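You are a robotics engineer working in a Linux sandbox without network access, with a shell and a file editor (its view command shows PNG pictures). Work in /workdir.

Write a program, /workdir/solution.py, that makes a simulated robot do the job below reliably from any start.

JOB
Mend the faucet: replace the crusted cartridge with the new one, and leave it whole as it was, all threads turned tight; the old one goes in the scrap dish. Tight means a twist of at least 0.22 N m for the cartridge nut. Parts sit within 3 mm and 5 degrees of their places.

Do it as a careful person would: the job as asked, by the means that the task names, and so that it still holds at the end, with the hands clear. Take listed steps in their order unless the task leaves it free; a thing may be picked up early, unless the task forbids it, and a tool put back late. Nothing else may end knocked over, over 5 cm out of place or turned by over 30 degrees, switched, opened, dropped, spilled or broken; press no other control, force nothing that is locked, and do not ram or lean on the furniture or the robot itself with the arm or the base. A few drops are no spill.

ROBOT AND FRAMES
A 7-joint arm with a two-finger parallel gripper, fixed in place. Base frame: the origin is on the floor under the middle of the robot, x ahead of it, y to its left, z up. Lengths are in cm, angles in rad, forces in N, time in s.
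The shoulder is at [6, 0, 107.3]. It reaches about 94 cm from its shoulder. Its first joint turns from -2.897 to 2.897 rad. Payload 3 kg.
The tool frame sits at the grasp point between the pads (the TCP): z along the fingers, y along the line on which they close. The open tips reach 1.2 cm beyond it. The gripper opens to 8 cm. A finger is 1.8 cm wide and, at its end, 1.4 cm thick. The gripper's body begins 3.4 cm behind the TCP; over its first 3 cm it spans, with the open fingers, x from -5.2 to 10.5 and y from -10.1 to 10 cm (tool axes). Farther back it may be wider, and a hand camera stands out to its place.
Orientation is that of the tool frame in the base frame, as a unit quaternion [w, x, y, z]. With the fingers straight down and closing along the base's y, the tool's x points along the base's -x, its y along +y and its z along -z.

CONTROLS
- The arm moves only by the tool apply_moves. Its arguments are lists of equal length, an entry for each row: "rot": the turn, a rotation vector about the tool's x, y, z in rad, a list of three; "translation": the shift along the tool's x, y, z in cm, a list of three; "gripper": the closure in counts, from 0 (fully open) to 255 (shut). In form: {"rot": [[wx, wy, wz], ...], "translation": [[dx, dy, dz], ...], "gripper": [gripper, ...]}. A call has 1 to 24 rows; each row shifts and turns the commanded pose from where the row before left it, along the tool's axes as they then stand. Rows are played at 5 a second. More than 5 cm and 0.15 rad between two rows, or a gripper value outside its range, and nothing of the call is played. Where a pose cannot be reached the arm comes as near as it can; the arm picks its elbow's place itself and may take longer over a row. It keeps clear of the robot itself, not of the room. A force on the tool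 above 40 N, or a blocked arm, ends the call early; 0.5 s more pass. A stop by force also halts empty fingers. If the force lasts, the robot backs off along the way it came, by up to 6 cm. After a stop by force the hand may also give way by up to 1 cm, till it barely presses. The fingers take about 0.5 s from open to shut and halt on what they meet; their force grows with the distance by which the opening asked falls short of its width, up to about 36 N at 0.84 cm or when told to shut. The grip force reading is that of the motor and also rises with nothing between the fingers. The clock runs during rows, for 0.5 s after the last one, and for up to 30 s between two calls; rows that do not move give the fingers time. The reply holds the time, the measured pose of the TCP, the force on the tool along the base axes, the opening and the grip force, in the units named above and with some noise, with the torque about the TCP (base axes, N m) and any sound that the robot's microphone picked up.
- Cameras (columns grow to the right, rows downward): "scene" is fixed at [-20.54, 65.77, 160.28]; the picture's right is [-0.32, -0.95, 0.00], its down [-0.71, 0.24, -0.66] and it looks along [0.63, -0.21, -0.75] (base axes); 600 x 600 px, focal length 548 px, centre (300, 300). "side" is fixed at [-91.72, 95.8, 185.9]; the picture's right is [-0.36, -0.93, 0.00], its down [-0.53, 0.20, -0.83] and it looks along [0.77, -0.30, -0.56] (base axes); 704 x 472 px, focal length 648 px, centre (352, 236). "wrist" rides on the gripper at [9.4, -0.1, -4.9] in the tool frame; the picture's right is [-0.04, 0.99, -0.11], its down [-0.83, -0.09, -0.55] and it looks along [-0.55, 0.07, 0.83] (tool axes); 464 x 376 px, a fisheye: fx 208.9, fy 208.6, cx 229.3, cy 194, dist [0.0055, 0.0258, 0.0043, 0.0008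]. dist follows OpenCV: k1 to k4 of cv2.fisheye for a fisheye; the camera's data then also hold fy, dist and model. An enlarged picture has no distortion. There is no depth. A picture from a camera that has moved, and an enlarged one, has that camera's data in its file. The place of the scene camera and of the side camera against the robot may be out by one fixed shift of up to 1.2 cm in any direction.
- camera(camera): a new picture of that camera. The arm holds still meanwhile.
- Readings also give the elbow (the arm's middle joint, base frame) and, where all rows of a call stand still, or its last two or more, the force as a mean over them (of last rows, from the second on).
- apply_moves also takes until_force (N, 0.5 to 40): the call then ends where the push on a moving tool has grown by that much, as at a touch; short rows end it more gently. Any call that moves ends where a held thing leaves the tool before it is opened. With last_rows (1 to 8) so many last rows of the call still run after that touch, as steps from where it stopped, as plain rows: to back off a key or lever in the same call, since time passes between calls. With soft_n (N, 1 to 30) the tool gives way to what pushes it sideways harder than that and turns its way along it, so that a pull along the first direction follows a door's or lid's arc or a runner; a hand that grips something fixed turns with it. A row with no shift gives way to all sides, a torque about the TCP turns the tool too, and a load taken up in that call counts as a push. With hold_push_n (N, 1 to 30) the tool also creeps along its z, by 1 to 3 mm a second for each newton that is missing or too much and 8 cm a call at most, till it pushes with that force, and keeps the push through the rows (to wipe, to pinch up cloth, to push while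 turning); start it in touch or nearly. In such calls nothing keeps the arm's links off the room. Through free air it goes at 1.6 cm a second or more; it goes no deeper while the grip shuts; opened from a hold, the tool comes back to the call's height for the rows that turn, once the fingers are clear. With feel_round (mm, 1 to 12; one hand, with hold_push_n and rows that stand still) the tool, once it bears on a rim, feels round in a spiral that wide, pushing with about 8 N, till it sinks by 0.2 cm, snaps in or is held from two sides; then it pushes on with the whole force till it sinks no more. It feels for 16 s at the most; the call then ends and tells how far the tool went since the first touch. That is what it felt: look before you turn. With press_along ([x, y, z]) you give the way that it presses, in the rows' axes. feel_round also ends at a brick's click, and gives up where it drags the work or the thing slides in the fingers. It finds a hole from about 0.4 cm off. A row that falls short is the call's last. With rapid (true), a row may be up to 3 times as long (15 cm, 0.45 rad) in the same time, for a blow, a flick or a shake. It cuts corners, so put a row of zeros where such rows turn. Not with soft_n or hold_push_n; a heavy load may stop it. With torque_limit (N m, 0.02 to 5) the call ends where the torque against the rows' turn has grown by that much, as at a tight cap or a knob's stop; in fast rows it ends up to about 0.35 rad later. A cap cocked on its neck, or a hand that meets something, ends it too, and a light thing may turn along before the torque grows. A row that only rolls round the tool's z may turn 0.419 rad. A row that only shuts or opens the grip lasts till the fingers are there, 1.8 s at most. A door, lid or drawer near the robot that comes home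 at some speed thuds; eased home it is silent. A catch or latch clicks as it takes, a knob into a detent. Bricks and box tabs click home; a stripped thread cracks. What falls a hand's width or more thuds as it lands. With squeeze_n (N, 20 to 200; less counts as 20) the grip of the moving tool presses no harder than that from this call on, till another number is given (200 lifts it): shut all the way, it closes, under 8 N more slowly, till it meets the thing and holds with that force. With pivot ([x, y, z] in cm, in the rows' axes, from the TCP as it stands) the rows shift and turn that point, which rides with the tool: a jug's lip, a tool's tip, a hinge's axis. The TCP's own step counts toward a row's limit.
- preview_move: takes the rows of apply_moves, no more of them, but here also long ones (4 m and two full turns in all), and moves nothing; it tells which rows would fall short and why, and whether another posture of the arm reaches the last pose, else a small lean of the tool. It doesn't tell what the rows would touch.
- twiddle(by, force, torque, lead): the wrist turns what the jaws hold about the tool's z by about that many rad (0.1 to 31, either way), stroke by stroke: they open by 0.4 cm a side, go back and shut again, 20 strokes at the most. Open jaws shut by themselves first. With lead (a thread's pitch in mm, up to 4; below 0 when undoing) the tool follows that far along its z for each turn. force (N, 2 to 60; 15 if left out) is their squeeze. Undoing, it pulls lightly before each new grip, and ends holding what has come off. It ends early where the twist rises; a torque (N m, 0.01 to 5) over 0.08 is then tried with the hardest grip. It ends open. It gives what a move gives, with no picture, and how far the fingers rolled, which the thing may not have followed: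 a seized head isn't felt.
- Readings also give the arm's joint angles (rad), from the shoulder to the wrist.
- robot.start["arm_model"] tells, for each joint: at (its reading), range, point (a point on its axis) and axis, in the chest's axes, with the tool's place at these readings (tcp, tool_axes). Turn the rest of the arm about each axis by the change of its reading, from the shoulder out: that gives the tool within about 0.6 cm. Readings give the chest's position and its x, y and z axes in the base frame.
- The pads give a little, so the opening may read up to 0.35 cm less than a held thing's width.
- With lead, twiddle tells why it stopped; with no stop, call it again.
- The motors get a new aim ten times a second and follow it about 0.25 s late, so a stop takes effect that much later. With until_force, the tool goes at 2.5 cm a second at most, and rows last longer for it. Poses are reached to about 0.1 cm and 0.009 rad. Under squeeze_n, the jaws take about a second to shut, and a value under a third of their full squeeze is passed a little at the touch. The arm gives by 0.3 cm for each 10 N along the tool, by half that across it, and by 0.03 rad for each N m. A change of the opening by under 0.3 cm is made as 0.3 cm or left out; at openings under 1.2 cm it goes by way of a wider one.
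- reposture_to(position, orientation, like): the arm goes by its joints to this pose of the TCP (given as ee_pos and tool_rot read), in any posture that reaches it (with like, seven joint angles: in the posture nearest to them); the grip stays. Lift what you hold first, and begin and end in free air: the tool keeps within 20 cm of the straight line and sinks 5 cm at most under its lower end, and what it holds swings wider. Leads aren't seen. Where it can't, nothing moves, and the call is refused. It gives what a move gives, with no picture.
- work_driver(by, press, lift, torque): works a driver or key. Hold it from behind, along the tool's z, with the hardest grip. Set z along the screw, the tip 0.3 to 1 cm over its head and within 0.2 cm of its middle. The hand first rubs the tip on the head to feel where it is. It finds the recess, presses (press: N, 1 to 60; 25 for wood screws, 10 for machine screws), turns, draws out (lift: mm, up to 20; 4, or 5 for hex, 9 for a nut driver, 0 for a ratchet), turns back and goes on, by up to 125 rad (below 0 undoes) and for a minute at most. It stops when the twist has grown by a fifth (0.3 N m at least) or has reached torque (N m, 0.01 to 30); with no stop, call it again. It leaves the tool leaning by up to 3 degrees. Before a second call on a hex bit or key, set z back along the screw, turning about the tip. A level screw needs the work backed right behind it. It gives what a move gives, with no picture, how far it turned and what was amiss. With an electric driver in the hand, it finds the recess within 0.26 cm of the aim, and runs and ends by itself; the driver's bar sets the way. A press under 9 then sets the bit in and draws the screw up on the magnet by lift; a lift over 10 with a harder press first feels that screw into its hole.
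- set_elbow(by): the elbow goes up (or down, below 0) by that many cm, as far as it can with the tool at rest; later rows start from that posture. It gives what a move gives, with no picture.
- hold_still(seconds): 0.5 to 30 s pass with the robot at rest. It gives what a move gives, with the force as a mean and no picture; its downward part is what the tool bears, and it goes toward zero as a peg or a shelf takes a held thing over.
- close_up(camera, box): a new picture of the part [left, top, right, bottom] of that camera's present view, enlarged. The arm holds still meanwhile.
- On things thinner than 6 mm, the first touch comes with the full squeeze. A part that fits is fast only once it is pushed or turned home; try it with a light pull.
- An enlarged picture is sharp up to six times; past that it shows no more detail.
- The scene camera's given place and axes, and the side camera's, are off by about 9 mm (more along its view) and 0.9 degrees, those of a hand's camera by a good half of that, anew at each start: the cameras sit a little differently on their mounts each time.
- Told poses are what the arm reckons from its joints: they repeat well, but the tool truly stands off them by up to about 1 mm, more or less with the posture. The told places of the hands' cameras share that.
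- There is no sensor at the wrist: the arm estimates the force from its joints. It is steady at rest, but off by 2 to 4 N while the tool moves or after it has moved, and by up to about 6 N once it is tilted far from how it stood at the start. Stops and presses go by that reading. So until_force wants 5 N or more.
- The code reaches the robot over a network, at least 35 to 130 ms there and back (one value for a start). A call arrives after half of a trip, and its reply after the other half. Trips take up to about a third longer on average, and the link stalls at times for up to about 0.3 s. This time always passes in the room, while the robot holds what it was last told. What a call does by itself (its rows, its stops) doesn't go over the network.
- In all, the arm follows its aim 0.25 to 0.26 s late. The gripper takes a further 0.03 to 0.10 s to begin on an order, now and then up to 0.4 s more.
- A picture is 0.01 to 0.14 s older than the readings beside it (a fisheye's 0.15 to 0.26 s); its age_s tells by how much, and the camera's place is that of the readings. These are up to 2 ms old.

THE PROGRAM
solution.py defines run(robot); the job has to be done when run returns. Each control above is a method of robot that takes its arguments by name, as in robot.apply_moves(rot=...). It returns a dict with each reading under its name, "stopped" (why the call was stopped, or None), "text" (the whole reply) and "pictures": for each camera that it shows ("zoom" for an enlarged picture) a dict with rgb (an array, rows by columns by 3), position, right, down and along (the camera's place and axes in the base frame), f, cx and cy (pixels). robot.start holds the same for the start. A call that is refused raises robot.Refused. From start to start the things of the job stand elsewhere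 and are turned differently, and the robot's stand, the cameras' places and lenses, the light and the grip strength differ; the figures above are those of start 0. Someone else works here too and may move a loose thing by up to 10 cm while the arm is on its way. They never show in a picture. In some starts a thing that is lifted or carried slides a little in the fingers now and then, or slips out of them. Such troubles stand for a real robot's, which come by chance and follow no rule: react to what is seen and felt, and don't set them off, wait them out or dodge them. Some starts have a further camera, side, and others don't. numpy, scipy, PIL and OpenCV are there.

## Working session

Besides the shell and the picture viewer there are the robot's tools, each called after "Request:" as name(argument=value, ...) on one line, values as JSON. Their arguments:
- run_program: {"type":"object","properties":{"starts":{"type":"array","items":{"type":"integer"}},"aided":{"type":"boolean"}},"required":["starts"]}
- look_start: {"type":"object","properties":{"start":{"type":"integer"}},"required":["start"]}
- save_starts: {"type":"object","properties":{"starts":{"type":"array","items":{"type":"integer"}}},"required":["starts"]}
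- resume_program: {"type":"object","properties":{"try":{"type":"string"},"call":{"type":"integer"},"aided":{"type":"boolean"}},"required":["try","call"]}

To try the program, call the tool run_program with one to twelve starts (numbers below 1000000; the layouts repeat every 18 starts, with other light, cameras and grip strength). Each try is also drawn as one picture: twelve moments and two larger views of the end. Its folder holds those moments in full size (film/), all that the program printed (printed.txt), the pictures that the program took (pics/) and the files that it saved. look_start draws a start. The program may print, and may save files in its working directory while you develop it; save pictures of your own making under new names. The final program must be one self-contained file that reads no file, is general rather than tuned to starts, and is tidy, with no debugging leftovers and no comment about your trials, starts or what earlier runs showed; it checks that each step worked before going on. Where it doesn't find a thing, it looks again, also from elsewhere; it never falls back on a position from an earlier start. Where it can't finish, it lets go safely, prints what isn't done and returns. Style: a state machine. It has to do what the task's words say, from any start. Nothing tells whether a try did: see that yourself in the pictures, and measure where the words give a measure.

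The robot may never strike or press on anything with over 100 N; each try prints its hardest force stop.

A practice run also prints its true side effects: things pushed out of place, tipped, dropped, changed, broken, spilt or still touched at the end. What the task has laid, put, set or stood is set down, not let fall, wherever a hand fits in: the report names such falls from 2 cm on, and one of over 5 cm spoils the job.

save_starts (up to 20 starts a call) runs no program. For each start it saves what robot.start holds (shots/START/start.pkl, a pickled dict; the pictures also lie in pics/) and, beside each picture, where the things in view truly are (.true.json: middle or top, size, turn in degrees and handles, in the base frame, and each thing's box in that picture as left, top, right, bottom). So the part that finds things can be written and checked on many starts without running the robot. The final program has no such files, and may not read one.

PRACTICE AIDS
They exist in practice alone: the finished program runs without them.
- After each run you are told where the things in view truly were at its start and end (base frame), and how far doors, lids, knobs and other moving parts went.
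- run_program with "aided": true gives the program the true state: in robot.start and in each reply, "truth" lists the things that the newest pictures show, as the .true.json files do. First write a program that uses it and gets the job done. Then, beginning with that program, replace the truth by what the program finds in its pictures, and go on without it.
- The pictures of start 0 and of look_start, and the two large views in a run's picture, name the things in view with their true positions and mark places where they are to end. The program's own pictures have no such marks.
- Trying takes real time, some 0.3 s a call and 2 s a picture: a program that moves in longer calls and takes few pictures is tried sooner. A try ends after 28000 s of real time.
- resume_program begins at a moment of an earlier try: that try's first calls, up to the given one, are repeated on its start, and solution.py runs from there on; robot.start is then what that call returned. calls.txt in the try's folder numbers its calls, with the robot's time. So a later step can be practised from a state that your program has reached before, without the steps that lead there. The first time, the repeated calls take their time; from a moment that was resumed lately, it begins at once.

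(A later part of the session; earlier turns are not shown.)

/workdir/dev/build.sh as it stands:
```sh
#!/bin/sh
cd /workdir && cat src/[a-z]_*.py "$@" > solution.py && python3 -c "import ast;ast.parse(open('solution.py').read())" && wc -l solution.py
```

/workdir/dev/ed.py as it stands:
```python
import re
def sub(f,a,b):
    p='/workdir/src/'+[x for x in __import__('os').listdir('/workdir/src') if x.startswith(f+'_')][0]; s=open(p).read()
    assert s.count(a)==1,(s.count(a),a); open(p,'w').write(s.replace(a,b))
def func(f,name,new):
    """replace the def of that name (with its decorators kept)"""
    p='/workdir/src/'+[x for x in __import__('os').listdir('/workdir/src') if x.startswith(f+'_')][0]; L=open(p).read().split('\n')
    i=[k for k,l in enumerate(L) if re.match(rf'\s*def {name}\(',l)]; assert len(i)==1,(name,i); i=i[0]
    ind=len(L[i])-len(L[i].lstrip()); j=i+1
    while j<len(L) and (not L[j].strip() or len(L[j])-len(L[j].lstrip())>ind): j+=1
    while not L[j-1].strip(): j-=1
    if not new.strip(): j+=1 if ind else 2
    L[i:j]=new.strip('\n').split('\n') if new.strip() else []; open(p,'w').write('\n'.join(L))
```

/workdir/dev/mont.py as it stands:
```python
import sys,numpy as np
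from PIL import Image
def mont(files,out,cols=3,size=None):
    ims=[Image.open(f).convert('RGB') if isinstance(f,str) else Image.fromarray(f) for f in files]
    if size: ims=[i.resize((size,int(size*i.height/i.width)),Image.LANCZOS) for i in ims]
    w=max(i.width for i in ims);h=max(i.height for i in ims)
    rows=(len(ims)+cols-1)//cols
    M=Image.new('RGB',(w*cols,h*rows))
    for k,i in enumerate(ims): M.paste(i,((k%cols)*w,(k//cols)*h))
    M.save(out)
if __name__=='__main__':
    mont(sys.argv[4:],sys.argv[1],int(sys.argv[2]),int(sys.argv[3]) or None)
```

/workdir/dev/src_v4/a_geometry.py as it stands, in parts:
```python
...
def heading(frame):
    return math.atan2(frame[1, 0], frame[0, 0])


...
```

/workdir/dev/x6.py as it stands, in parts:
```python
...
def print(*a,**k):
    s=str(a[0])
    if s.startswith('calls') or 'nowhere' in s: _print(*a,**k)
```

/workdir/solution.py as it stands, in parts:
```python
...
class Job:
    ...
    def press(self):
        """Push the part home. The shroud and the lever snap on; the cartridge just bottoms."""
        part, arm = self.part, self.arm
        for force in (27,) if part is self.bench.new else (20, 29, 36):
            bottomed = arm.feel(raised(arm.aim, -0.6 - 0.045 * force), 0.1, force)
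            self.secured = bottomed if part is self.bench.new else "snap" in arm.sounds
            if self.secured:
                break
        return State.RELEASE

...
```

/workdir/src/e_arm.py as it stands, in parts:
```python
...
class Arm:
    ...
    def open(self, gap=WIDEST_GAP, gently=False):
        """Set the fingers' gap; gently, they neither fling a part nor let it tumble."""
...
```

View /workdir/runs/094_start267/film.png

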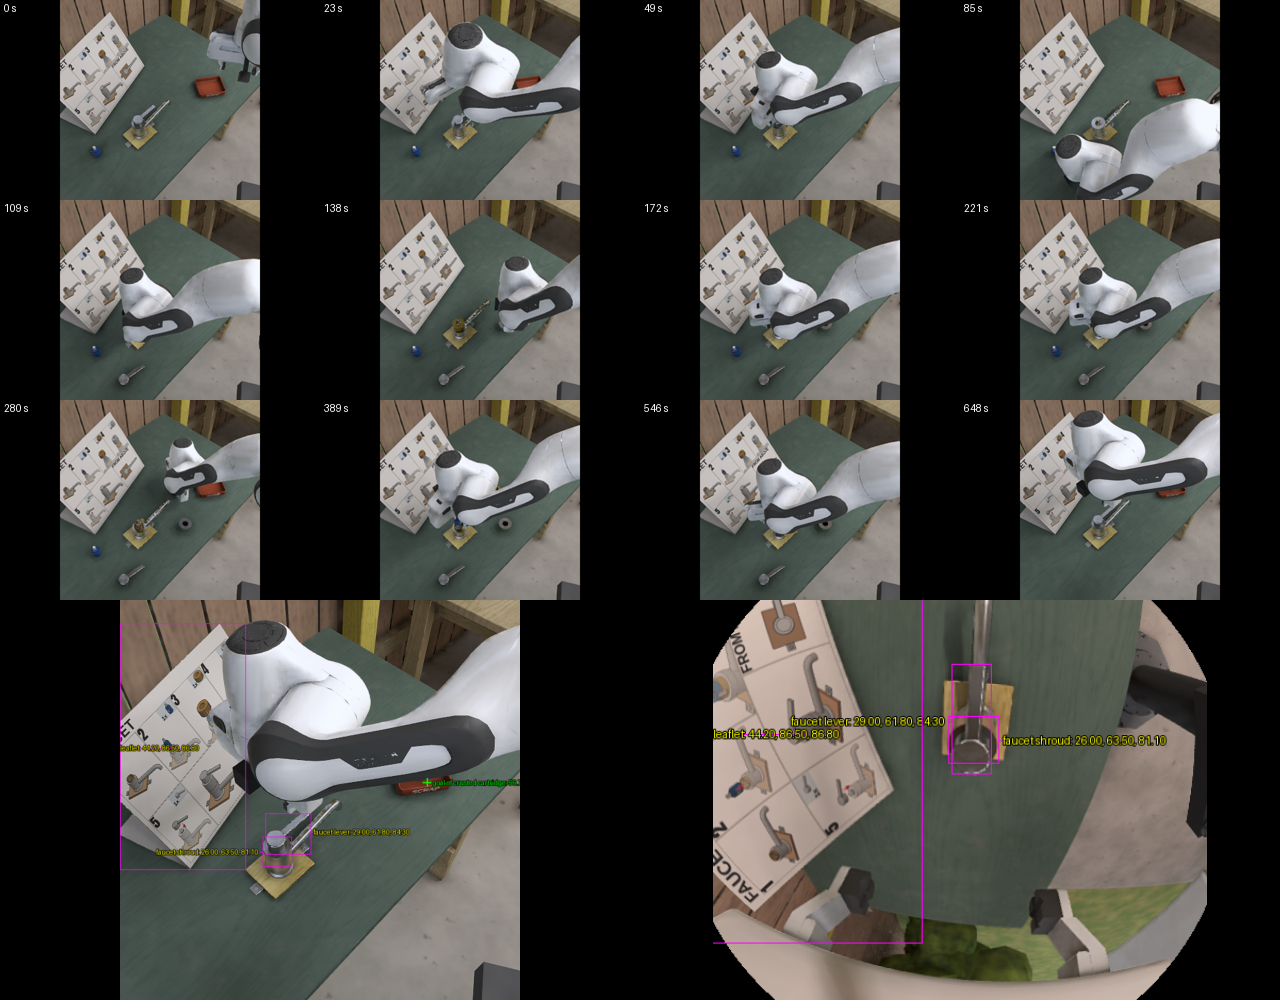

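```bash
cd /workdir && cat > dev/t19.py <<'E'
exec(open('/workdir/dev/load.py').read())
import os
for p in sorted(glob.glob('/workdir/runs/*/rec.pkl')):
    run=p.split('/')[-2]
    try: R=pickle.load(open(p,'rb'))
    except Exception: continue
    out=[]; y0=None
    for r in R:
        if r[0]=='view' and y0 is None and 'faucet shroud' in r[3]: y0=r[3]['faucet shroud']['yaw']
        if r[0]=='fit' and r[1]=='inspect_grip' and r[2]=='shroud':
            v=R[r[3][0]]; t=v[3].get('faucet shroud')
            if not t: continue
            ty=math.degrees(heading(v[2][0])); o=(round((math.degrees(heading(r[4][1]))-ty)%90),round((t['yaw']-ty)%90))
            if not out or out[-1][0]!=r[3][0]: out.append((r[3][0],o))
    if out: print(run,y0,[o for _,o in out])
E
python3 dev/t19.py | tail -70
```

```text
044_start120 -45.0 [(60, 60), (10, 14)]
044_start121 -32.0 [(50, 50), (80, 79)]
044_start122 -82.0 [(50, 49), (70, 70)]
044_start123 -30.0 [(60, 60), (90, 90)]
048_start124 -48.0 [(60, 59), (10, 23), (0, 0), (40, 33)]
048_start125 -44.0 [(70, 62), (90, 81)]
048_start126 -43.0 [(60, 60), (90, 90)]
048_start127 -97.0 [(60, 60), (80, 80)]
048_start129 -41.0 [(50, 45), (81, 49), (0, 0), (70, 58)]
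048_start130 -36.0 [(50, 49), (60, 70), (90, 90), (80, 20)]
048_start131 -51.0 [(50, 50), (30, 81), (5, 5)]
048_start132 -37.0 [(60, 60)]
048_start134 -2.0 [(10, 10), (30, 50), (0, 1), (10, 71)]
048_start135 -41.0 [(60, 60), (29, 72), (90, 90), (90, 8)]
051_start126 -43.0 [(60, 59), (0, 0)]
051_start128 -47.0 [(60, 60), (23, 86), (0, 84)]
051_start129 -41.0 [(50, 46), (20, 69), (2, 89), (2, 89), (2, 89), (2, 89), (2, 89), (2, 89), (2, 89), (2, 89), (2, 89), (2, 89), (2, 89)]
051_start130 -36.0 [(50, 49), (70, 69)]
051_start131 -51.0 [(50, 49)]
051_start132 -37.0 [(60, 60)]
051_start133 -49.0 [(50, 50), (0, 0), (50, 87)]
051_start136 -49.0 [(60, 60)]
051_start138 -45.0 [(60, 60)]
052_start131 -51.0 [(50, 49), (90, 46), (2, 1), (30, 42), (90, 88), (90, 90)]
052_start136 -49.0 [(60, 60), (1, 1), (60, 21), (80, 87), (84, 85)]
052_start137 -76.0 [(50, 49), (50, 48), (0, 0), (30, 55), (20, 8), (86, 86)]
052_start139 -32.0 [(50, 50), (30, 69), (30, 4), (71, 44), (1, 2), (0, 0), (20, 76)]
053_start140 -82.0 [(50, 50), (70, 70)]
053_start141 -30.0 [(60, 60), (70, 74), (13, 14), (30, 44)]
053_start142 -48.0 [(60, 59), (30, 24)]
053_start143 -44.0 [(50, 49), (80, 79)]
053_start144 -43.0 [(60, 59), (0, 90)]
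053_start145 -97.0 [(60, 60), (80, 80)]
053_start146 -47.0 [(60, 59), (80, 80)]
053_start147 -41.0 [(70, 66), (90, 87)]
053_start148 -36.0 [(50, 49), (30, 23)]
053_start149 -51.0 [(50, 50), (70, 70)]
053_start150 -37.0 [(60, 60), (90, 89)]
053_start151 -49.0 [(50, 49), (70, 69)]
056_start158 -76.0 [(90, 89), (20, 76), (30, 86)]
057_start164 -47.0 [(60, 60), (80, 78)]
057_start165 -41.0 [(50, 50), (70, 69)]
057_start166 -36.0 [(50, 49), (80, 79)]
057_start167 -51.0 [(50, 49), (60, 60)]
057_start168 -37.0 [(60, 60), (80, 80)]
057_start169 -49.0 [(50, 49), (70, 69)]
057_start170 -2.0 [(10, 10), (40, 41)]
057_start171 -41.0 [(60, 60), (80, 76)]
057_start172 -49.0 [(60, 60), (70, 69)]
057_start173 -76.0 [(50, 50), (0, 86)]
057_start175 -32.0 [(50, 50), (80, 79)]
057_start176 -82.0 [(50, 50), (70, 70)]
058_start143 -44.0 [(50, 49)]
058_start145 -97.0 [(60, 60)]
058_start149 -51.0 [(50, 49)]
058_start162 -43.0 [(60, 60)]
058_start167 -51.0 [(50, 50)]
058_start169 -49.0 [(51, 50)]
063_start178 -48.0 [(60, 53), (29, 41), (21, 13), (2, 1), (50, 18), (40, 88), (14, 14)]
063_start189 -41.0 [(60, 60), (70, 84), (90, 1), (20, 3), (60, 22), (89, 90)]
063_start191 -76.0 [(50, 50), (61, 50), (84, 84), (0, 53), (90, 4)]
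063_start199 -97.0 [(60, 59), (31, 77), (79, 77), (30, 46), (0, 22), (0, 87)]
066_start180 -43.0 [(60, 60)]
066_start184 -36.0 [(50, 50), (90, 0), (20, 61), (50, 46), (0, 1)]
066_start187 -49.0 [(50, 49), (10, 22), (0, 0)]
066_start189 -41.0 [(60, 60), (20, 32), (0, 0)]
066_start193 -32.0 [(70, 68), (0, 22), (89, 89)]
066_start199 -97.0 [(60, 60), (30, 69), (0, 90)]
092_start259 -49.0 [(50, 50), (70, 69)]
093_start259 -49.0 [(49, 49), (60, 60)]
```

```bash
cd /workdir && cd runs/094_start267/pics && python3 /workdir/dev/mont.py /tmp/m.png 6 200 $(ls *.png | tail -n 22 | head -12); cd /workdir; grep -h "stopped.*above\|force.*40\|over 40" runs/0[5-9]*/log.txt | cut -c1-260 | head; grep -n -i "force\|stop" runs/094_start270/calls.txt | head; grep -h -A4 "^PRESS.*new" runs/092_start259/log.txt runs/093_start259/log.txt runs/057*/log.txt | grep "until_force" | cut -c1-200
```

```text
      251 apply_m t=413.5 n=13 {'until_force': 25} p=[48.29, 56.68, 86.18] F=[5.3, 4.5, -0.7] gap=4.51 j7=-1.199 j3=0.408 cy=33.0   stopped in row 13: the force on the tool changed by as much as was ask
      322 apply_m t=534.1 n=11 {'until_force': 6} p=[30.84, 61.55, 76.21] F=[-0.3, 0.1, 2.0] gap=4.0 j7=-0.403 j3=0.347 cy=33.0   stopped in row 6: the force on the tool changed by as much as was aske
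      448 apply_m t=736.0 n=11 {'until_force': 6} p=[30.84, 61.57, 76.96] F=[-0.8, -0.4, 2.9] gap=3.92 j7=-0.407 j3=0.377 cy=33.0   stopped in row 7: the force on the tool changed by as much as was aske
      581 apply_m t=953.7 n=11 {'until_force': 6} p=[30.82, 61.6, 77.01] F=[-1.8, -0.1, 3.1] gap=3.92 j7=-0.508 j3=0.405 cy=33.0   stopped in row 7: the force on the tool changed by as much as was aske
      742 apply_m t=1211.6 n=11 {'until_force': 6} p=[30.83, 61.62, 76.31] F=[-0.9, 1.2, 2.4] gap=4.0 j7=-0.564 j3=0.408 cy=33.0   stopped in row 6: the force on the tool changed by as much as was aske
      95 apply_m t=160.8 n=11 {'until_force': 6} p=[-4.23, 57.64, 75.6] F=[0.9, -1.1, -1.5] gap=3.91 j7=-0.602 j3=0.401 cy=90.0   stopped in row 6: the force on the tool changed by as much as was aske
      102 apply_m t=172.0 n=11 {'until_force': 6} p=[-4.23, 57.6, 75.96] F=[2.2, -1.5, -0.1] gap=3.89 j7=-0.559 j3=0.408 cy=90.0   stopped in row 7: the force on the tool changed by as much as was aske
      648 apply_m t=1051.1 n=11 {'until_force': 6} p=[-4.25, 57.58, 75.48] F=[0.6, -2.5, -0.1] gap=3.91 j7=-0.403 j3=0.548 cy=90.0   stopped in row 7: the force on the tool changed by as much as was aske
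      238 apply_m t=391.1 n=11 {'until_force': 6} p=[1.58, 68.61, 76.68] F=[1.1, -0.2, 0.1] gap=4.0 j7=-0.33 j3=0.401 cy=7.0   stopped in row 8: the force on the tool changed by as much as was aske
      252 apply_m t=413.3 n=11 {'until_force': 6} p=[1.6, 68.6, 75.78] F=[1.1, -0.4, 0.4] gap=4.03 j7=-0.337 j3=0.407 cy=7.0   stopped in row 7: the force on the tool changed by as much as was aske
      235 apply_m t=439.1 n=19 {'until_force': 27} p=[26.07, 54.14, 84.64] F=[-0.1, -3.5, -0.9] Mz=-0.02 gap=0.78 j7=-2.347 j3=0.552 cy=-48.0   stopped in row 14: the force on the tool changed by as m
      264 apply_m t=580.0 n=19 {'until_force': 27} p=[25.95, 54.02, 84.55] F=[-1.0, -2.9, -0.5] Mz=-0.14 gap=0.78 j7=-2.463 j3=0.379 cy=-48.0   stopped in row 12: the force on the tool changed by as m
      294 apply_m t=624.3 n=19 {'until_force': 27} p=[25.94, 54.08, 84.59] F=[0.3, -2.6, -1.3] Mz=-0.17 gap=0.78 j7=-0.986 j3=0.182 cy=-49.0   stopped in row 14: the force on the tool changed by as mu
      180 apply_m t=370.4 n=19 {'until_force': 27} p=[48.51, 56.59, 85.8] F=[-2.0, -0.9, 3.1] gap=0.81 j7=0.009 j3=-0.271 cy=-46.0   stopped in row 17: the force on the tool changed by as much as was 
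      194 apply_m t=384.3 n=19 {'until_force': 27} p=[30.35, 71.56, 85.65] F=[0.9, -0.4, 3.4] gap=0.8 j7=-2.733 j3=0.166 cy=-41.0   stopped in row 17: the force on the tool changed by as much as was a
      191 apply_m t=382.1 n=19 {'until_force': 27} p=[20.74, 52.59, 84.48] F=[-1.2, -0.9, 1.2] gap=0.8 j7=-2.597 j3=0.38 cy=-36.0   stopped in row 12: the force on the tool changed by as much as was a
      236 apply_m t=612.7 n=19 {'until_force': 27} p=[37.07, 64.11, 86.19] F=[-2.2, -4.1, 4.1] gap=0.82 j7=-1.272 j3=-0.11 cy=-51.0   stopped in row 16: the force on the tool changed by as much as was
      182 apply_m t=390.4 n=19 {'until_force': 27} p=[26.66, 61.01, 85.64] F=[-0.6, -2.1, 0.3] gap=0.79 j7=0.262 j3=-0.07 cy=-37.0   stopped in row 15: the force on the tool changed by as much as was 
      189 apply_m t=415.1 n=19 {'until_force': 27} p=[25.99, 54.14, 84.54] F=[0.5, 0.4, -0.1] gap=0.81 j7=-2.34 j3=0.592 cy=-48.0   stopped in row 13: the force on the tool changed by as much as was a
      183 apply_m t=384.2 n=19 {'until_force': 27} p=[37.53, 60.88, 84.34] F=[0.1, -1.8, 2.1] gap=0.81 j7=0.951 j3=-0.34 cy=-2.0   stopped in row 14: the force on the tool passed its limit at 42 N (th
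      284 apply_m t=516.1 n=19 {'until_force': 27} p=[34.71, 62.39, 86.04] F=[-0.5, -1.2, 2.4] gap=0.84 j7=-1.286 j3=-0.028 cy=-42.0   stopped in row 16: the force on the tool changed by as much as wa
      179 apply_m t=351.7 n=19 {'until_force': 27} p=[38.46, 50.8, 84.18] F=[-0.2, 2.5, 1.3] gap=0.78 j7=0.291 j3=0.03 cy=-49.0   stopped in row 14: the force on the tool changed by as much as was ask
      282 apply_m t=610.2 n=19 {'until_force': 27} p=[61.65, 36.59, 85.76] F=[-0.1, 0.7, 3.2] gap=0.77 j7=-1.384 j3=-0.216 cy=-75.0   stopped in row 17: the force on the tool changed by as much as was
      189 apply_m t=425.3 n=19 {'until_force': 27} p=[16.58, 59.63, 85.02] F=[-0.4, -0.5, 1.0] gap=0.86 j7=0.236 j3=-0.199 cy=-31.0   stopped in row 15: the force on the tool changed by as much as was
      292 apply_m t=567.6 n=19 {'until_force': 27} p=[58.21, 33.57, 85.4] F=[2.0, 1.2, 2.8] gap=0.86 j7=-1.133 j3=-0.037 cy=-82.0   stopped in row 13: the force on the tool changed by as much as was a
```

View /tmp/m.png

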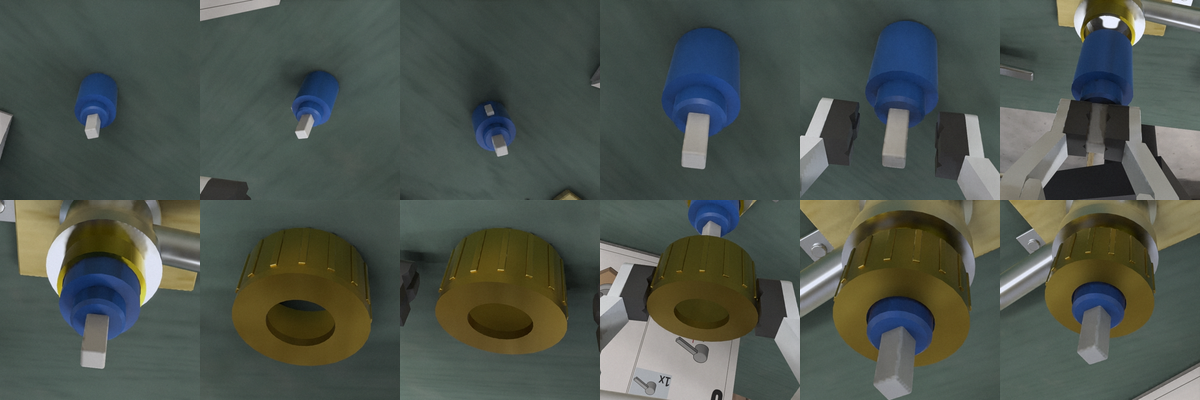

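```bash
cd /workdir && (cd runs/094_start267/pics && python3 /workdir/dev/mont.py /tmp/m.png 2 300 $(ls *.png | tail -n 24 | head -2)); python3 - <<'E'
exec(open('/workdir/dev/ed.py').read())
sub('g','for force in (27,) if part','for force in (24,) if part')
E
dev/build.sh; cp solution.py dev/clean_v8.py
```

```text
2075 solution.py
```

View /tmp/m.png

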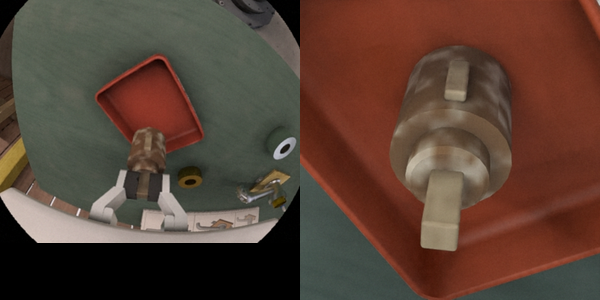

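Request:
run_program(starts=[273,274,275,276,277,278,279,280,281,282,283,284])

```text
start 273: the program ran to its end; ended at 664 s after 346 calls; force stops 0; side effects: none; picture: runs/095_start273/film.png
truly, at the start (base frame, cm): new cartridge middle [18.2, 78.4, 77.6], turned -160.0 degrees; faucet shroud middle [30.4, 71.5, 82.4], turned -41.0 degrees; faucet lever middle [33.0, 69.2, 85.6], turned -41.0 degrees; faucet scrap top [46.6, 47.6, 74.8], turned -25.0 degrees
truly, at the end (base frame, cm): new cartridge middle [30.3, 71.4, 82.9], turned -41.0 degrees; faucet shroud middle [30.4, 71.5, 82.4], turned -42.0 degrees; faucet lever middle [33.0, 69.2, 85.6], turned -41.0 degrees; crusted cartridge middle [46.7, 47.5, 78.0], turned 10.0 degrees; faucet scrap top [46.6, 47.6, 74.8], turned -25.0 degrees; leaflet middle [60.5, 86.7, 88.2], turned -56.0 degrees; scrap dish middle [46.6, 47.6, 75.8], turned -25.0 degrees
The lever is set aside.
The shroud is set aside.
The cartridge nut is set aside.
The crusted cartridge is put in the scrap dish.
approach (new cartridge): it is not where it was
The new cartridge is fitted.
The cartridge nut is fitted.
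The shroud is fitted.
The lever is fitted.
The faucet is mended.

start 274: the program ran to its end; ended at 873 s after 449 calls; force stops 0; side effects: none; picture: runs/095_start274/film.png
truly, at the start (base frame, cm): new cartridge middle [9.5, 64.8, 76.5], turned 90.0 degrees; faucet shroud middle [20.8, 52.5, 81.3], turned -36.0 degrees; faucet lever middle [23.6, 50.5, 84.5], turned -36.0 degrees; faucet scrap top [33.2, 29.5, 73.7], turned -47.0 degrees; leaflet middle [41.5, 63.3, 86.6], turned -19.0 degrees; scrap dish middle [33.2, 29.5, 74.7], turned -47.0 degrees
truly, at the end (base frame, cm): new cartridge middle [20.7, 52.5, 81.8], turned -34.0 degrees; faucet shroud middle [20.8, 52.5, 81.3], turned -35.0 degrees; faucet lever middle [23.6, 50.5, 84.5], turned -35.0 degrees; crusted cartridge middle [33.3, 29.3, 76.9], turned 10.0 degrees; faucet scrap top [33.2, 29.5, 73.7], turned -47.0 degrees; leaflet middle [41.5, 63.3, 86.6], turned -19.0 degrees; scrap dish middle [33.2, 29.5, 74.7], turned -47.0 degrees
The lever is set aside.
The shroud is set aside.
lift (cartridge nut): it slipped out of the fingers
The cartridge nut is set aside.
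The crusted cartridge is put in the scrap dish.
approach (new cartridge): it is not where it was
The new cartridge is fitted.
insert (cartridge nut): it slipped out of the fingers
seek (cartridge nut): the fingers didn't close on it
The cartridge nut is fitted.
The shroud is fitted.
The lever is fitted.
The faucet is mended.

start 275: the program ran to its end; ended at 685 s after 343 calls; force stops 0; side effects: none; picture: runs/095_start275/film.png
truly, at the start (base frame, cm): new cartridge middle [14.8, 79.1, 77.9], turned -84.0 degrees; faucet shroud middle [37.1, 64.0, 82.8], turned -51.0 degrees; faucet lever middle [39.4, 61.2, 86.1], turned -51.0 degrees; faucet scrap top [50.2, 39.8, 74.9], turned 0.0 degrees
truly, at the end (base frame, cm): new cartridge middle [37.0, 64.0, 83.3], turned -50.0 degrees; faucet shroud middle [37.1, 64.0, 82.8], turned -51.0 degrees; faucet lever middle [39.4, 61.2, 86.1], turned -50.0 degrees; crusted cartridge middle [50.1, 39.9, 78.3], turned -10.0 degrees; faucet scrap top [50.2, 39.8, 74.9], turned 0.0 degrees; leaflet middle [61.6, 67.5, 88.6], turned -44.0 degrees; scrap dish middle [50.2, 39.8, 76.0], turned 0.0 degrees
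The lever is set aside.
The shroud is set aside.
The cartridge nut is set aside.
The crusted cartridge is put in the scrap dish.
The new cartridge is fitted.
The cartridge nut is fitted.
The shroud is fitted.
The lever is fitted.
The faucet is mended.

start 276: the program ran to its end; ended at 1120 s after 585 calls; force stops 0; side effects: none; picture: runs/095_start276/film.png
truly, at the start (base frame, cm): new cartridge middle [14.6, 71.7, 77.5], turned 7.0 degrees; faucet shroud middle [26.6, 61.0, 82.4], turned -37.0 degrees; faucet lever middle [29.4, 58.8, 85.7], turned -37.0 degrees; faucet scrap top [39.8, 35.2, 74.6], turned -49.0 degrees; scrap dish middle [39.8, 35.2, 75.7], turned -49.0 degrees; leaflet middle [41.5, 77.3, 87.3], turned -39.0 degrees
truly, at the end (base frame, cm): new cartridge middle [26.5, 60.9, 82.9], turned -37.0 degrees; faucet shroud middle [26.6, 61.0, 82.4], turned -142.0 degrees; faucet lever middle [29.5, 58.9, 85.7], turned -36.0 degrees; crusted cartridge middle [40.1, 35.1, 77.9], turned 10.0 degrees; faucet scrap top [39.8, 35.2, 74.6], turned -49.0 degrees; leaflet middle [41.5, 77.3, 87.3], turned -39.0 degrees; scrap dish middle [39.8, 35.2, 75.7], turned -49.0 degrees
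park (lever): it slipped out of the fingers
The lever is set aside.
park (shroud): it slipped out of the fingers
park (shroud): it slipped out of the fingers
park (shroud): it slipped out of the fingers
The shroud is set aside.
The cartridge nut is set aside.
The crusted cartridge is put in the scrap dish.
The new cartridge is fitted.
The cartridge nut is fitted.
The shroud is fitted.
The lever is fitted.
The faucet is mended.

start 277: the program ran to its end; ended at 685 s after 347 calls; force stops 0; side effects: none; picture: runs/095_start277/film.png
truly, at the start (base frame, cm): new cartridge middle [10.5, 51.1, 76.6], turned 115.0 degrees; faucet shroud middle [26.0, 54.0, 81.4], turned -49.0 degrees; faucet lever middle [28.3, 51.4, 84.6], turned -49.0 degrees; faucet scrap top [45.2, 33.5, 73.8], turned -93.0 degrees
truly, at the end (base frame, cm): new cartridge middle [25.9, 53.9, 81.9], turned -50.0 degrees; faucet shroud middle [26.0, 54.0, 81.4], turned -53.0 degrees; faucet lever middle [28.3, 51.4, 84.6], turned -48.0 degrees; crusted cartridge middle [45.3, 33.5, 77.0], turned -10.0 degrees; faucet scrap top [45.2, 33.5, 73.8], turned -93.0 degrees; leaflet middle [38.1, 76.4, 86.4], turned -55.0 degrees; scrap dish middle [45.2, 33.5, 74.9], turned -93.0 degrees
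The lever is set aside.
The shroud is set aside.
The cartridge nut is set aside.
The crusted cartridge is put in the scrap dish.
The new cartridge is fitted.
The cartridge nut is fitted.
The shroud is fitted.
The lever is fitted.
The faucet is mended.

start 278: the program ran to its end; ended at 735 s after 368 calls; force stops 0; side effects: none; picture: runs/095_start278/film.png
truly, at the start (base frame, cm): new cartridge middle [5.2, 69.3, 76.4], turned 158.0 degrees; faucet shroud middle [37.3, 60.7, 81.1], turned -2.0 degrees; faucet lever middle [40.8, 60.6, 84.4], turned -2.0 degrees; faucet scrap top [63.6, 49.1, 73.6], turned 4.0 degrees; scrap dish middle [63.6, 49.1, 74.6], turned 4.0 degrees; leaflet middle [40.5, 81.0, 86.7], turned -1.0 degrees
truly, at the end (base frame, cm): faucet shroud middle [37.3, 60.7, 81.1], turned 2.0 degrees; faucet lever middle [40.8, 60.6, 84.4], turned -2.0 degrees; crusted cartridge middle [63.4, 49.2, 76.8], turned -10.0 degrees; faucet scrap top [63.6, 49.1, 73.6], turned 4.0 degrees; leaflet middle [40.5, 81.0, 86.7], turned -1.0 degrees; scrap dish middle [63.6, 49.1, 74.6], turned 4.0 degrees
The lever is set aside.
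The shroud is set aside.
The cartridge nut is set aside.
The crusted cartridge is put in the scrap dish.
The new cartridge is fitted.
approach (cartridge nut): it is not where it was
The cartridge nut is fitted.
The shroud is fitted.
The lever is fitted.
The faucet is mended.

start 279: the program ran to its end; ended at 1054 s after 544 calls; force stops 0; side effects: none; picture: runs/095_start279/film.png
truly, at the start (base frame, cm): new cartridge middle [24.9, 79.1, 77.5], turned -1.0 degrees; faucet shroud middle [34.7, 62.3, 82.5], turned -41.0 degrees; faucet lever middle [37.4, 59.9, 85.8], turned -41.0 degrees; faucet scrap top [63.8, 50.0, 74.5], turned -72.0 degrees; scrap dish middle [63.8, 50.0, 75.6], turned -72.0 degrees
truly, at the end (base frame, cm): new cartridge middle [34.6, 62.2, 83.0], turned -42.0 degrees; faucet shroud middle [34.7, 62.3, 82.5], turned -47.0 degrees; faucet lever middle [37.4, 59.9, 85.8], turned -41.0 degrees; crusted cartridge middle [63.6, 50.0, 77.9], turned -10.0 degrees; faucet scrap top [63.8, 50.0, 74.5], turned -72.0 degrees; leaflet middle [48.9, 91.2, 88.1], turned -37.0 degrees; scrap dish middle [63.8, 50.0, 75.6], turned -72.0 degrees
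The lever is set aside.
The shroud is set aside.
The cartridge nut is set aside.
The crusted cartridge is put in the scrap dish.
The new cartridge is fitted.
approach (cartridge nut): it is not where it was
The cartridge nut is fitted.
The new cartridge has turned under the nut.
The cartridge nut is set aside.
The new cartridge is fitted.
The cartridge nut is fitted.
The shroud is fitted.
The lever is fitted.
The faucet is mended.

start 280: the program ran to its end; ended at 646 s after 337 calls; force stops 0; side effects: none; picture: runs/095_start280/film.png
truly, at the start (base frame, cm): new cartridge middle [34.4, 43.1, 76.3], turned -30.0 degrees; faucet shroud middle [38.5, 50.8, 81.0], turned -49.0 degrees; faucet lever middle [40.7, 48.2, 84.2], turned -49.0 degrees; faucet scrap top [55.0, 17.7, 73.5], turned -30.0 degrees
truly, at the end (base frame, cm): new cartridge middle [38.4, 50.7, 81.6], turned -49.0 degrees; faucet shroud middle [38.5, 50.8, 81.0], turned -44.0 degrees; faucet lever middle [40.7, 48.2, 84.2], turned -50.0 degrees; crusted cartridge middle [55.0, 17.6, 76.7], turned -30.0 degrees; faucet scrap top [55.0, 17.7, 73.5], turned -30.0 degrees; leaflet middle [63.9, 73.8, 86.3], turned -54.0 degrees
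The lever is set aside.
The shroud is set aside.
The cartridge nut is set aside.
The crusted cartridge is put in the scrap dish.
approach (new cartridge): it is not where it was
The new cartridge is fitted.
The cartridge nut is fitted.
The shroud is fitted.
The lever is fitted.
The faucet is mended.

start 281: the program ran to its end; ended at 683 s after 346 calls; force stops 0; side effects: none; picture: runs/095_start281/film.png
truly, at the start (base frame, cm): new cartridge middle [44.5, 75.4, 78.0], turned 2.0 degrees; faucet shroud middle [61.6, 36.8, 82.7], turned -76.0 degrees; faucet lever middle [62.4, 33.4, 85.9], turned -76.0 degrees; faucet scrap top [57.8, 6.1, 75.3], turned -57.0 degrees; scrap dish middle [57.8, 6.1, 76.4], turned -57.0 degrees
truly, at the end (base frame, cm): new cartridge middle [61.5, 36.8, 83.2], turned -76.0 degrees; faucet shroud middle [61.6, 36.8, 82.7], turned -76.0 degrees; faucet lever middle [62.4, 33.4, 85.9], turned -76.0 degrees; crusted cartridge middle [58.0, 6.3, 78.4], turned -30.0 degrees; faucet scrap top [57.8, 6.1, 75.3], turned -57.0 degrees; leaflet middle [98.0, 39.6, 87.4], turned -72.0 degrees; scrap dish middle [57.8, 6.1, 76.4], turned -57.0 degrees
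The lever is set aside.
The shroud is set aside.
The cartridge nut is set aside.
The crusted cartridge is put in the scrap dish.
The new cartridge is fitted.
The cartridge nut is fitted.
The shroud is fitted.
The lever is fitted.
The faucet is mended.

start 282: the program ran to its end; ended at 688 s after 344 calls; force stops 0; side effects: none; picture: runs/095_start282/film.png
truly, at the start (base frame, cm): new cartridge middle [9.1, 58.3, 78.1], turned 6.0 degrees; faucet shroud middle [34.1, 54.3, 82.9], turned -45.0 degrees; faucet lever middle [36.6, 51.8, 86.2], turned -45.0 degrees; faucet scrap top [57.4, 32.4, 75.2], turned -59.0 degrees
truly, at the end (base frame, cm): new cartridge middle [34.0, 54.2, 83.4], turned -45.0 degrees; faucet shroud middle [34.1, 54.3, 82.9], turned -44.0 degrees; faucet lever middle [36.6, 51.8, 86.2], turned -45.0 degrees; faucet scrap top [57.4, 32.4, 75.2], turned -59.0 degrees; leaflet middle [47.9, 73.8, 88.4], turned -58.0 degrees; scrap dish middle [57.4, 32.4, 76.3], turned -59.0 degrees
The lever is set aside.
The shroud is set aside.
The cartridge nut is set aside.
The crusted cartridge is put in the scrap dish.
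The new cartridge is fitted.
approach (cartridge nut): it is not where it was
The cartridge nut is fitted.
The shroud is fitted.
The lever is fitted.
The faucet is mended.

start 283: the program ran to its end; ended at 695 s after 338 calls; force stops 0; side effects: none; picture: runs/095_start283/film.png
truly, at the start (base frame, cm): new cartridge middle [4.2, 51.7, 77.0], turned 100.0 degrees; faucet shroud middle [16.5, 59.7, 81.9], turned -32.0 degrees; faucet lever middle [19.5, 57.8, 85.2], turned -32.0 degrees; faucet scrap top [26.9, 39.5, 74.2], turned -46.0 degrees; scrap dish middle [26.9, 39.5, 75.2], turned -46.0 degrees
truly, at the end (base frame, cm): new cartridge middle [16.4, 59.6, 82.4], turned -31.0 degrees; faucet shroud middle [16.5, 59.7, 81.9], turned -37.0 degrees; faucet lever middle [19.6, 57.8, 85.2], turned -31.0 degrees; crusted cartridge middle [26.9, 39.6, 77.4], turned 31.0 degrees; faucet scrap top [26.9, 39.5, 74.2], turned -46.0 degrees; leaflet middle [34.8, 71.9, 87.4], turned -25.0 degrees; scrap dish middle [26.9, 39.5, 75.2], turned -46.0 degrees
The lever is set aside.
The shroud is set aside.
The cartridge nut is set aside.
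The crusted cartridge is put in the scrap dish.
The new cartridge is fitted.
The cartridge nut is fitted.
The shroud is fitted.
The lever is fitted.
The faucet is mended.

start 284: the program ran to its end; ended at 701 s after 362 calls; force stops 0; side effects: none; picture: runs/095_start284/film.png
truly, at the start (base frame, cm): new cartridge middle [59.1, 72.5, 77.4], turned -70.0 degrees; faucet shroud middle [58.1, 33.6, 82.2], turned -82.0 degrees; faucet lever middle [58.6, 30.0, 85.6], turned -82.0 degrees; faucet scrap top [57.1, 7.2, 74.4], turned -106.0 degrees; scrap dish middle [57.1, 7.2, 75.5], turned -106.0 degrees
truly, at the end (base frame, cm): new cartridge middle [58.0, 33.5, 82.8], turned -81.0 degrees; faucet shroud middle [58.1, 33.6, 82.2], turned -83.0 degrees; faucet lever middle [58.7, 30.0, 85.6], turned -82.0 degrees; crusted cartridge middle [57.1, 7.2, 77.7], turned -30.0 degrees; faucet scrap top [57.1, 7.2, 74.4], turned -106.0 degrees; leaflet middle [85.5, 45.3, 87.6], turned -69.0 degrees; scrap dish middle [57.1, 7.2, 75.5], turned -106.0 degrees
The lever is set aside.
The shroud is set aside.
The cartridge nut is set aside.
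The crusted cartridge is put in the scrap dish.
The new cartridge is fitted.
The cartridge nut is fitted.
The shroud is fitted.
The lever is fitted.
The faucet is mended.
```

Request:
run_program(starts=[285,286,287,288,289,290,291,292,293,294,295,296])

```text
start 285: the program ran to its end; ended at 1028 s after 546 calls; force stops 0; side effects: none; picture: runs/096_start285/film.png
truly, at the start (base frame, cm): new cartridge middle [13.6, 77.6, 76.4], turned -156.0 degrees; faucet shroud middle [26.0, 63.5, 81.1], turned -30.0 degrees; faucet lever middle [29.0, 61.8, 84.3], turned -30.0 degrees; faucet scrap top [56.7, 38.5, 73.6], turned -66.0 degrees
truly, at the end (base frame, cm): new cartridge middle [25.9, 63.4, 81.6], turned -31.0 degrees; faucet shroud middle [26.0, 63.5, 81.1], turned 10.0 degrees; faucet lever middle [29.0, 61.8, 84.3], turned -31.0 degrees; crusted cartridge middle [56.8, 38.5, 76.8], turned -10.0 degrees; faucet scrap top [56.7, 38.5, 73.6], turned -66.0 degrees; leaflet middle [44.2, 86.5, 86.8], turned -12.0 degrees
The lever is set aside.
park (shroud): it slipped out of the fingers
park (shroud): it slipped out of the fingers
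release (shroud): it is not where it was
release (shroud): it is not where it was
The shroud is set aside.
The cartridge nut is set aside.
The crusted cartridge is put in the scrap dish.
The new cartridge is fitted.
The cartridge nut is fitted.
The shroud is fitted.
The lever is fitted.
The faucet is mended.

start 286: the program ran to its end; ended at 613 s after 324 calls; force stops 0; side effects: none; picture: runs/096_start286/film.png
truly, at the start (base frame, cm): new cartridge middle [31.4, 75.4, 76.9], turned -117.0 degrees; faucet shroud middle [34.6, 46.2, 81.9], turned -48.0 degrees; faucet lever middle [37.1, 43.5, 85.4], turned -48.0 degrees; faucet scrap top [62.2, 20.0, 73.9], turned -68.0 degrees; scrap dish middle [62.2, 20.0, 74.9], turned -68.0 degrees; leaflet middle [64.6, 53.9, 86.7], turned -68.0 degrees
truly, at the end (base frame, cm): new cartridge middle [34.5, 46.1, 82.5], turned -49.0 degrees; faucet shroud middle [34.6, 46.2, 81.9], turned -51.0 degrees; faucet lever middle [37.0, 43.4, 85.4], turned -49.0 degrees; faucet scrap top [62.2, 20.0, 73.9], turned -68.0 degrees; leaflet middle [64.6, 53.9, 86.7], turned -68.0 degrees
The lever is set aside.
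The shroud is set aside.
The cartridge nut is set aside.
The crusted cartridge is put in the scrap dish.
The new cartridge is fitted.
The cartridge nut is fitted.
The shroud is fitted.
The lever is fitted.
The faucet is mended.

start 287: the program ran to its end; ended at 600 s after 326 calls; force stops 0; side effects: none; picture: runs/096_start287/film.png
truly, at the start (base frame, cm): new cartridge middle [10.7, 56.3, 76.7], turned 69.0 degrees; faucet shroud middle [26.0, 54.0, 81.5], turned -44.0 degrees; faucet lever middle [28.5, 51.6, 84.8], turned -44.0 degrees; faucet scrap top [39.0, 24.3, 73.8], turned -69.0 degrees
truly, at the end (base frame, cm): new cartridge middle [25.9, 53.9, 82.1], turned -43.0 degrees; faucet shroud middle [26.0, 54.0, 81.5], turned -45.0 degrees; faucet lever middle [28.5, 51.6, 84.8], turned -43.0 degrees; crusted cartridge middle [38.9, 24.2, 77.1], turned -10.0 degrees; faucet scrap top [39.0, 24.3, 73.8], turned -69.0 degrees; leaflet middle [43.3, 67.2, 86.2], turned -31.0 degrees; scrap dish middle [39.0, 24.3, 74.9], turned -69.0 degrees
The lever is set aside.
The shroud is set aside.
The cartridge nut is set aside.
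The crusted cartridge is put in the scrap dish.
The new cartridge is fitted.
The cartridge nut is fitted.
The shroud is fitted.
The lever is fitted.
The faucet is mended.

start 288: the program ran to its end; ended at 715 s after 373 calls; force stops 0; side effects: none; picture: runs/096_start288/film.png
truly, at the start (base frame, cm): new cartridge middle [33.4, 69.1, 77.1], turned -175.0 degrees; faucet shroud middle [36.0, 55.2, 81.9], turned -43.0 degrees; faucet lever middle [38.6, 52.8, 85.2], turned -43.0 degrees; faucet scrap top [41.8, 30.5, 74.2], turned -30.0 degrees; scrap dish middle [41.8, 30.5, 75.2], turned -30.0 degrees
truly, at the end (base frame, cm): new cartridge middle [35.9, 55.1, 82.4], turned -43.0 degrees; faucet shroud middle [36.0, 55.2, 81.9], turned -43.0 degrees; faucet lever middle [38.6, 52.8, 85.2], turned -42.0 degrees; crusted cartridge middle [41.8, 30.7, 77.5], turned -10.0 degrees; faucet scrap top [41.8, 30.5, 74.2], turned -30.0 degrees; leaflet middle [43.9, 81.0, 87.2], turned -47.0 degrees; scrap dish middle [41.8, 30.5, 75.2], turned -30.0 degrees
The lever is set aside.
The shroud is set aside.
The cartridge nut is set aside.
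The crusted cartridge is put in the scrap dish.
The new cartridge is fitted.
lift (cartridge nut): it slipped out of the fingers
seek (cartridge nut): the fingers didn't close on it
The cartridge nut is fitted.
The shroud is fitted.
The lever is fitted.
The faucet is mended.

start 289: the program ran to its end; ended at 703 s after 368 calls; force stops 0; side effects: none; picture: runs/096_start289/film.png
truly, at the start (base frame, cm): new cartridge middle [45.3, 21.9, 77.1], turned -180.0 degrees; faucet shroud middle [57.5, 9.1, 82.0], turned -97.0 degrees; faucet lever middle [57.0, 5.5, 85.4], turned -97.0 degrees; faucet scrap top [45.3, -12.7, 74.1], turned -76.0 degrees
truly, at the end (base frame, cm): new cartridge middle [57.4, 9.1, 82.6], turned -97.0 degrees; faucet shroud middle [57.5, 9.1, 82.0], turned -101.0 degrees; faucet lever middle [57.0, 5.5, 85.4], turned -97.0 degrees; crusted cartridge middle [45.5, -12.7, 77.5], turned -70.0 degrees; faucet scrap top [45.3, -12.7, 74.1], turned -76.0 degrees; leaflet middle [80.6, 8.5, 86.8], turned -100.0 degrees; scrap dish middle [45.3, -12.7, 75.1], turned -76.0 degrees
The lever is set aside.
The shroud is set aside.
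The cartridge nut is set aside.
The crusted cartridge is put in the scrap dish.
The new cartridge is fitted.
insert (cartridge nut): it slipped out of the fingers
The cartridge nut is fitted.
The shroud is fitted.
The lever is fitted.
The faucet is mended.

start 290: the program ran to its end; ended at 605 s after 313 calls; force stops 0; side effects: none; picture: runs/096_start290/film.png
truly, at the start (base frame, cm): new cartridge middle [17.5, 71.1, 77.7], turned 33.0 degrees; faucet shroud middle [48.3, 56.5, 82.5], turned -47.0 degrees; faucet lever middle [50.7, 53.9, 85.7], turned -47.0 degrees; faucet scrap top [71.0, 30.5, 74.8], turned -8.0 degrees
truly, at the end (base frame, cm): new cartridge middle [48.2, 56.4, 83.0], turned -47.0 degrees; faucet shroud middle [48.3, 56.5, 82.5], turned -52.0 degrees; faucet lever middle [50.7, 53.9, 85.7], turned -47.0 degrees; crusted cartridge middle [70.9, 30.7, 78.0], turned -10.0 degrees; faucet scrap top [71.0, 30.5, 74.8], turned -8.0 degrees; leaflet middle [59.4, 74.2, 86.7], turned -55.0 degrees; scrap dish middle [71.0, 30.5, 75.8], turned -8.0 degrees
The lever is set aside.
The shroud is set aside.
The cartridge nut is set aside.
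The crusted cartridge is put in the scrap dish.
The new cartridge is fitted.
The cartridge nut is fitted.
The shroud is fitted.
The lever is fitted.
The faucet is mended.

start 291: the program ran to its end; ended at 620 s after 328 calls; force stops 0; side effects: none; picture: runs/096_start291/film.png
truly, at the start (base frame, cm): new cartridge middle [18.2, 78.4, 77.6], turned -160.0 degrees; faucet shroud middle [30.4, 71.5, 82.4], turned -41.0 degrees; faucet lever middle [33.0, 69.2, 85.6], turned -41.0 degrees; faucet scrap top [46.6, 47.6, 74.8], turned -25.0 degrees
truly, at the end (base frame, cm): new cartridge middle [30.3, 71.4, 82.9], turned -41.0 degrees; faucet shroud middle [30.4, 71.5, 82.4], turned -36.0 degrees; faucet lever middle [33.0, 69.2, 85.6], turned -41.0 degrees; crusted cartridge middle [46.5, 47.5, 78.0], turned 10.0 degrees; faucet scrap top [46.6, 47.6, 74.8], turned -25.0 degrees; leaflet middle [60.5, 86.7, 88.2], turned -56.0 degrees; scrap dish middle [46.6, 47.6, 75.8], turned -25.0 degrees
The lever is set aside.
The shroud is set aside.
The cartridge nut is set aside.
The crusted cartridge is put in the scrap dish.
The new cartridge is fitted.
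The cartridge nut is fitted.
The shroud is fitted.
The lever is fitted.
The faucet is mended.

start 292: the program ran to its end; ended at 645 s after 319 calls; force stops 0; side effects: none; picture: runs/096_start292/film.png
truly, at the start (base frame, cm): new cartridge middle [9.5, 64.8, 76.5], turned 90.0 degrees; faucet shroud middle [20.8, 52.5, 81.3], turned -36.0 degrees; faucet lever middle [23.6, 50.5, 84.5], turned -36.0 degrees; faucet scrap top [33.2, 29.5, 73.7], turned -47.0 degrees; leaflet middle [41.5, 63.3, 86.6], turned -19.0 degrees; scrap dish middle [33.2, 29.5, 74.7], turned -47.0 degrees
truly, at the end (base frame, cm): new cartridge middle [20.7, 52.4, 81.8], turned -36.0 degrees; faucet shroud middle [20.8, 52.5, 81.3], turned -37.0 degrees; faucet lever middle [23.6, 50.5, 84.5], turned -35.0 degrees; crusted cartridge middle [33.2, 29.5, 76.9], turned 10.0 degrees; faucet scrap top [33.2, 29.5, 73.7], turned -47.0 degrees; leaflet middle [41.5, 63.3, 86.6], turned -19.0 degrees; scrap dish middle [33.2, 29.5, 74.7], turned -47.0 degrees
The lever is set aside.
The shroud is set aside.
The cartridge nut is set aside.
The crusted cartridge is put in the scrap dish.
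The new cartridge is fitted.
The cartridge nut is fitted.
The shroud is fitted.
The lever is fitted.
The faucet is mended.

start 293: the program ran to its end; ended at 700 s after 338 calls; force stops 0; side effects: none; picture: runs/096_start293/film.png
truly, at the start (base frame, cm): new cartridge middle [14.8, 79.1, 77.9], turned -84.0 degrees; faucet shroud middle [37.1, 64.0, 82.8], turned -51.0 degrees; faucet lever middle [39.4, 61.2, 86.1], turned -51.0 degrees; faucet scrap top [50.2, 39.8, 74.9], turned 0.0 degrees; scrap dish middle [50.2, 39.8, 76.0], turned 0.0 degrees
truly, at the end (base frame, cm): new cartridge middle [37.0, 63.9, 83.3], turned -51.0 degrees; faucet shroud middle [37.1, 64.0, 82.8], turned -51.0 degrees; faucet lever middle [39.4, 61.2, 86.1], turned -51.0 degrees; crusted cartridge middle [50.2, 40.0, 78.3], turned -9.0 degrees; faucet scrap top [50.2, 39.8, 74.9], turned 0.0 degrees; leaflet middle [61.6, 67.5, 88.6], turned -44.0 degrees; scrap dish middle [50.2, 39.8, 76.0], turned 0.0 degrees
The lever is set aside.
The shroud is set aside.
The cartridge nut is set aside.
The crusted cartridge is put in the scrap dish.
The new cartridge is fitted.
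The cartridge nut is fitted.
The shroud is fitted.
The lever is fitted.
The faucet is mended.

start 294: the program ran to its end; ended at 653 s after 336 calls; force stops 0; side effects: none; picture: runs/096_start294/film.png
truly, at the start (base frame, cm): new cartridge middle [14.5, 71.7, 77.5], turned 7.0 degrees; faucet shroud middle [26.6, 61.0, 82.4], turned -37.0 degrees; faucet lever middle [29.4, 58.9, 85.7], turned -37.0 degrees; faucet scrap top [39.8, 35.2, 74.6], turned -49.0 degrees; scrap dish middle [39.8, 35.2, 75.7], turned -49.0 degrees
truly, at the end (base frame, cm): new cartridge middle [26.5, 60.9, 82.9], turned -40.0 degrees; faucet shroud middle [26.6, 61.0, 82.4], turned -40.0 degrees; faucet lever middle [29.4, 58.8, 85.7], turned -38.0 degrees; crusted cartridge middle [40.0, 35.4, 77.9], turned 10.0 degrees; faucet scrap top [39.8, 35.2, 74.6], turned -49.0 degrees; leaflet middle [41.5, 77.3, 87.3], turned -39.0 degrees; scrap dish middle [39.8, 35.2, 75.7], turned -49.0 degrees
The lever is set aside.
The shroud is set aside.
The cartridge nut is set aside.
The crusted cartridge is put in the scrap dish.
The new cartridge is fitted.
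The cartridge nut is fitted.
The shroud is fitted.
The lever is fitted.
The faucet is mended.

start 295: the program ran to its end; ended at 846 s after 423 calls; force stops 0; side effects: none; picture: runs/096_start295/film.png
truly, at the start (base frame, cm): new cartridge middle [10.5, 51.1, 76.6], turned 115.0 degrees; faucet shroud middle [26.0, 54.0, 81.4], turned -49.0 degrees; faucet lever middle [28.3, 51.4, 84.6], turned -49.0 degrees; faucet scrap top [45.2, 33.5, 73.8], turned -93.0 degrees; scrap dish middle [45.2, 33.5, 74.9], turned -93.0 degrees
truly, at the end (base frame, cm): new cartridge middle [25.9, 53.9, 81.9], turned -49.0 degrees; faucet shroud middle [26.0, 54.0, 81.4], turned -55.0 degrees; faucet lever middle [28.2, 51.4, 84.6], turned -49.0 degrees; crusted cartridge middle [45.4, 33.3, 77.0], turned -10.0 degrees; faucet scrap top [45.2, 33.5, 73.8], turned -93.0 degrees; leaflet middle [38.1, 76.4, 86.4], turned -55.0 degrees; scrap dish middle [45.2, 33.5, 74.9], turned -93.0 degrees
park (lever): it slipped out of the fingers
The lever is set aside.
The shroud is set aside.
park (cartridge nut): it slipped out of the fingers
The cartridge nut is set aside.
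The crusted cartridge is put in the scrap dish.
The new cartridge is fitted.
The cartridge nut is fitted.
The shroud is fitted.
The lever is fitted.
The faucet is mended.

start 296: the program ran to its end; ended at 642 s after 327 calls; force stops 0; side effects: none; picture: runs/096_start296/film.png
truly, at the start (base frame, cm): new cartridge middle [5.2, 69.3, 76.4], turned 158.0 degrees; faucet shroud middle [37.3, 60.7, 81.1], turned -2.0 degrees; faucet lever middle [40.8, 60.6, 84.4], turned -2.0 degrees; faucet scrap top [63.6, 49.1, 73.6], turned 4.0 degrees
truly, at the end (base frame, cm): new cartridge middle [37.3, 60.6, 81.7], turned 0.0 degrees; faucet shroud middle [37.3, 60.7, 81.1], turned 0.0 degrees; faucet lever middle [40.8, 60.6, 84.4], turned -2.0 degrees; crusted cartridge middle [63.5, 49.1, 76.8], turned -10.0 degrees; faucet scrap top [63.6, 49.1, 73.6], turned 4.0 degrees; leaflet middle [40.5, 81.0, 86.7], turned -1.0 degrees; scrap dish middle [63.6, 49.1, 74.6], turned 4.0 degrees
The lever is set aside.
The shroud is set aside.
The cartridge nut is set aside.
The crusted cartridge is put in the scrap dish.
The new cartridge is fitted.
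The cartridge nut is fitted.
The shroud is fitted.
The lever is fitted.
The faucet is mended.
```

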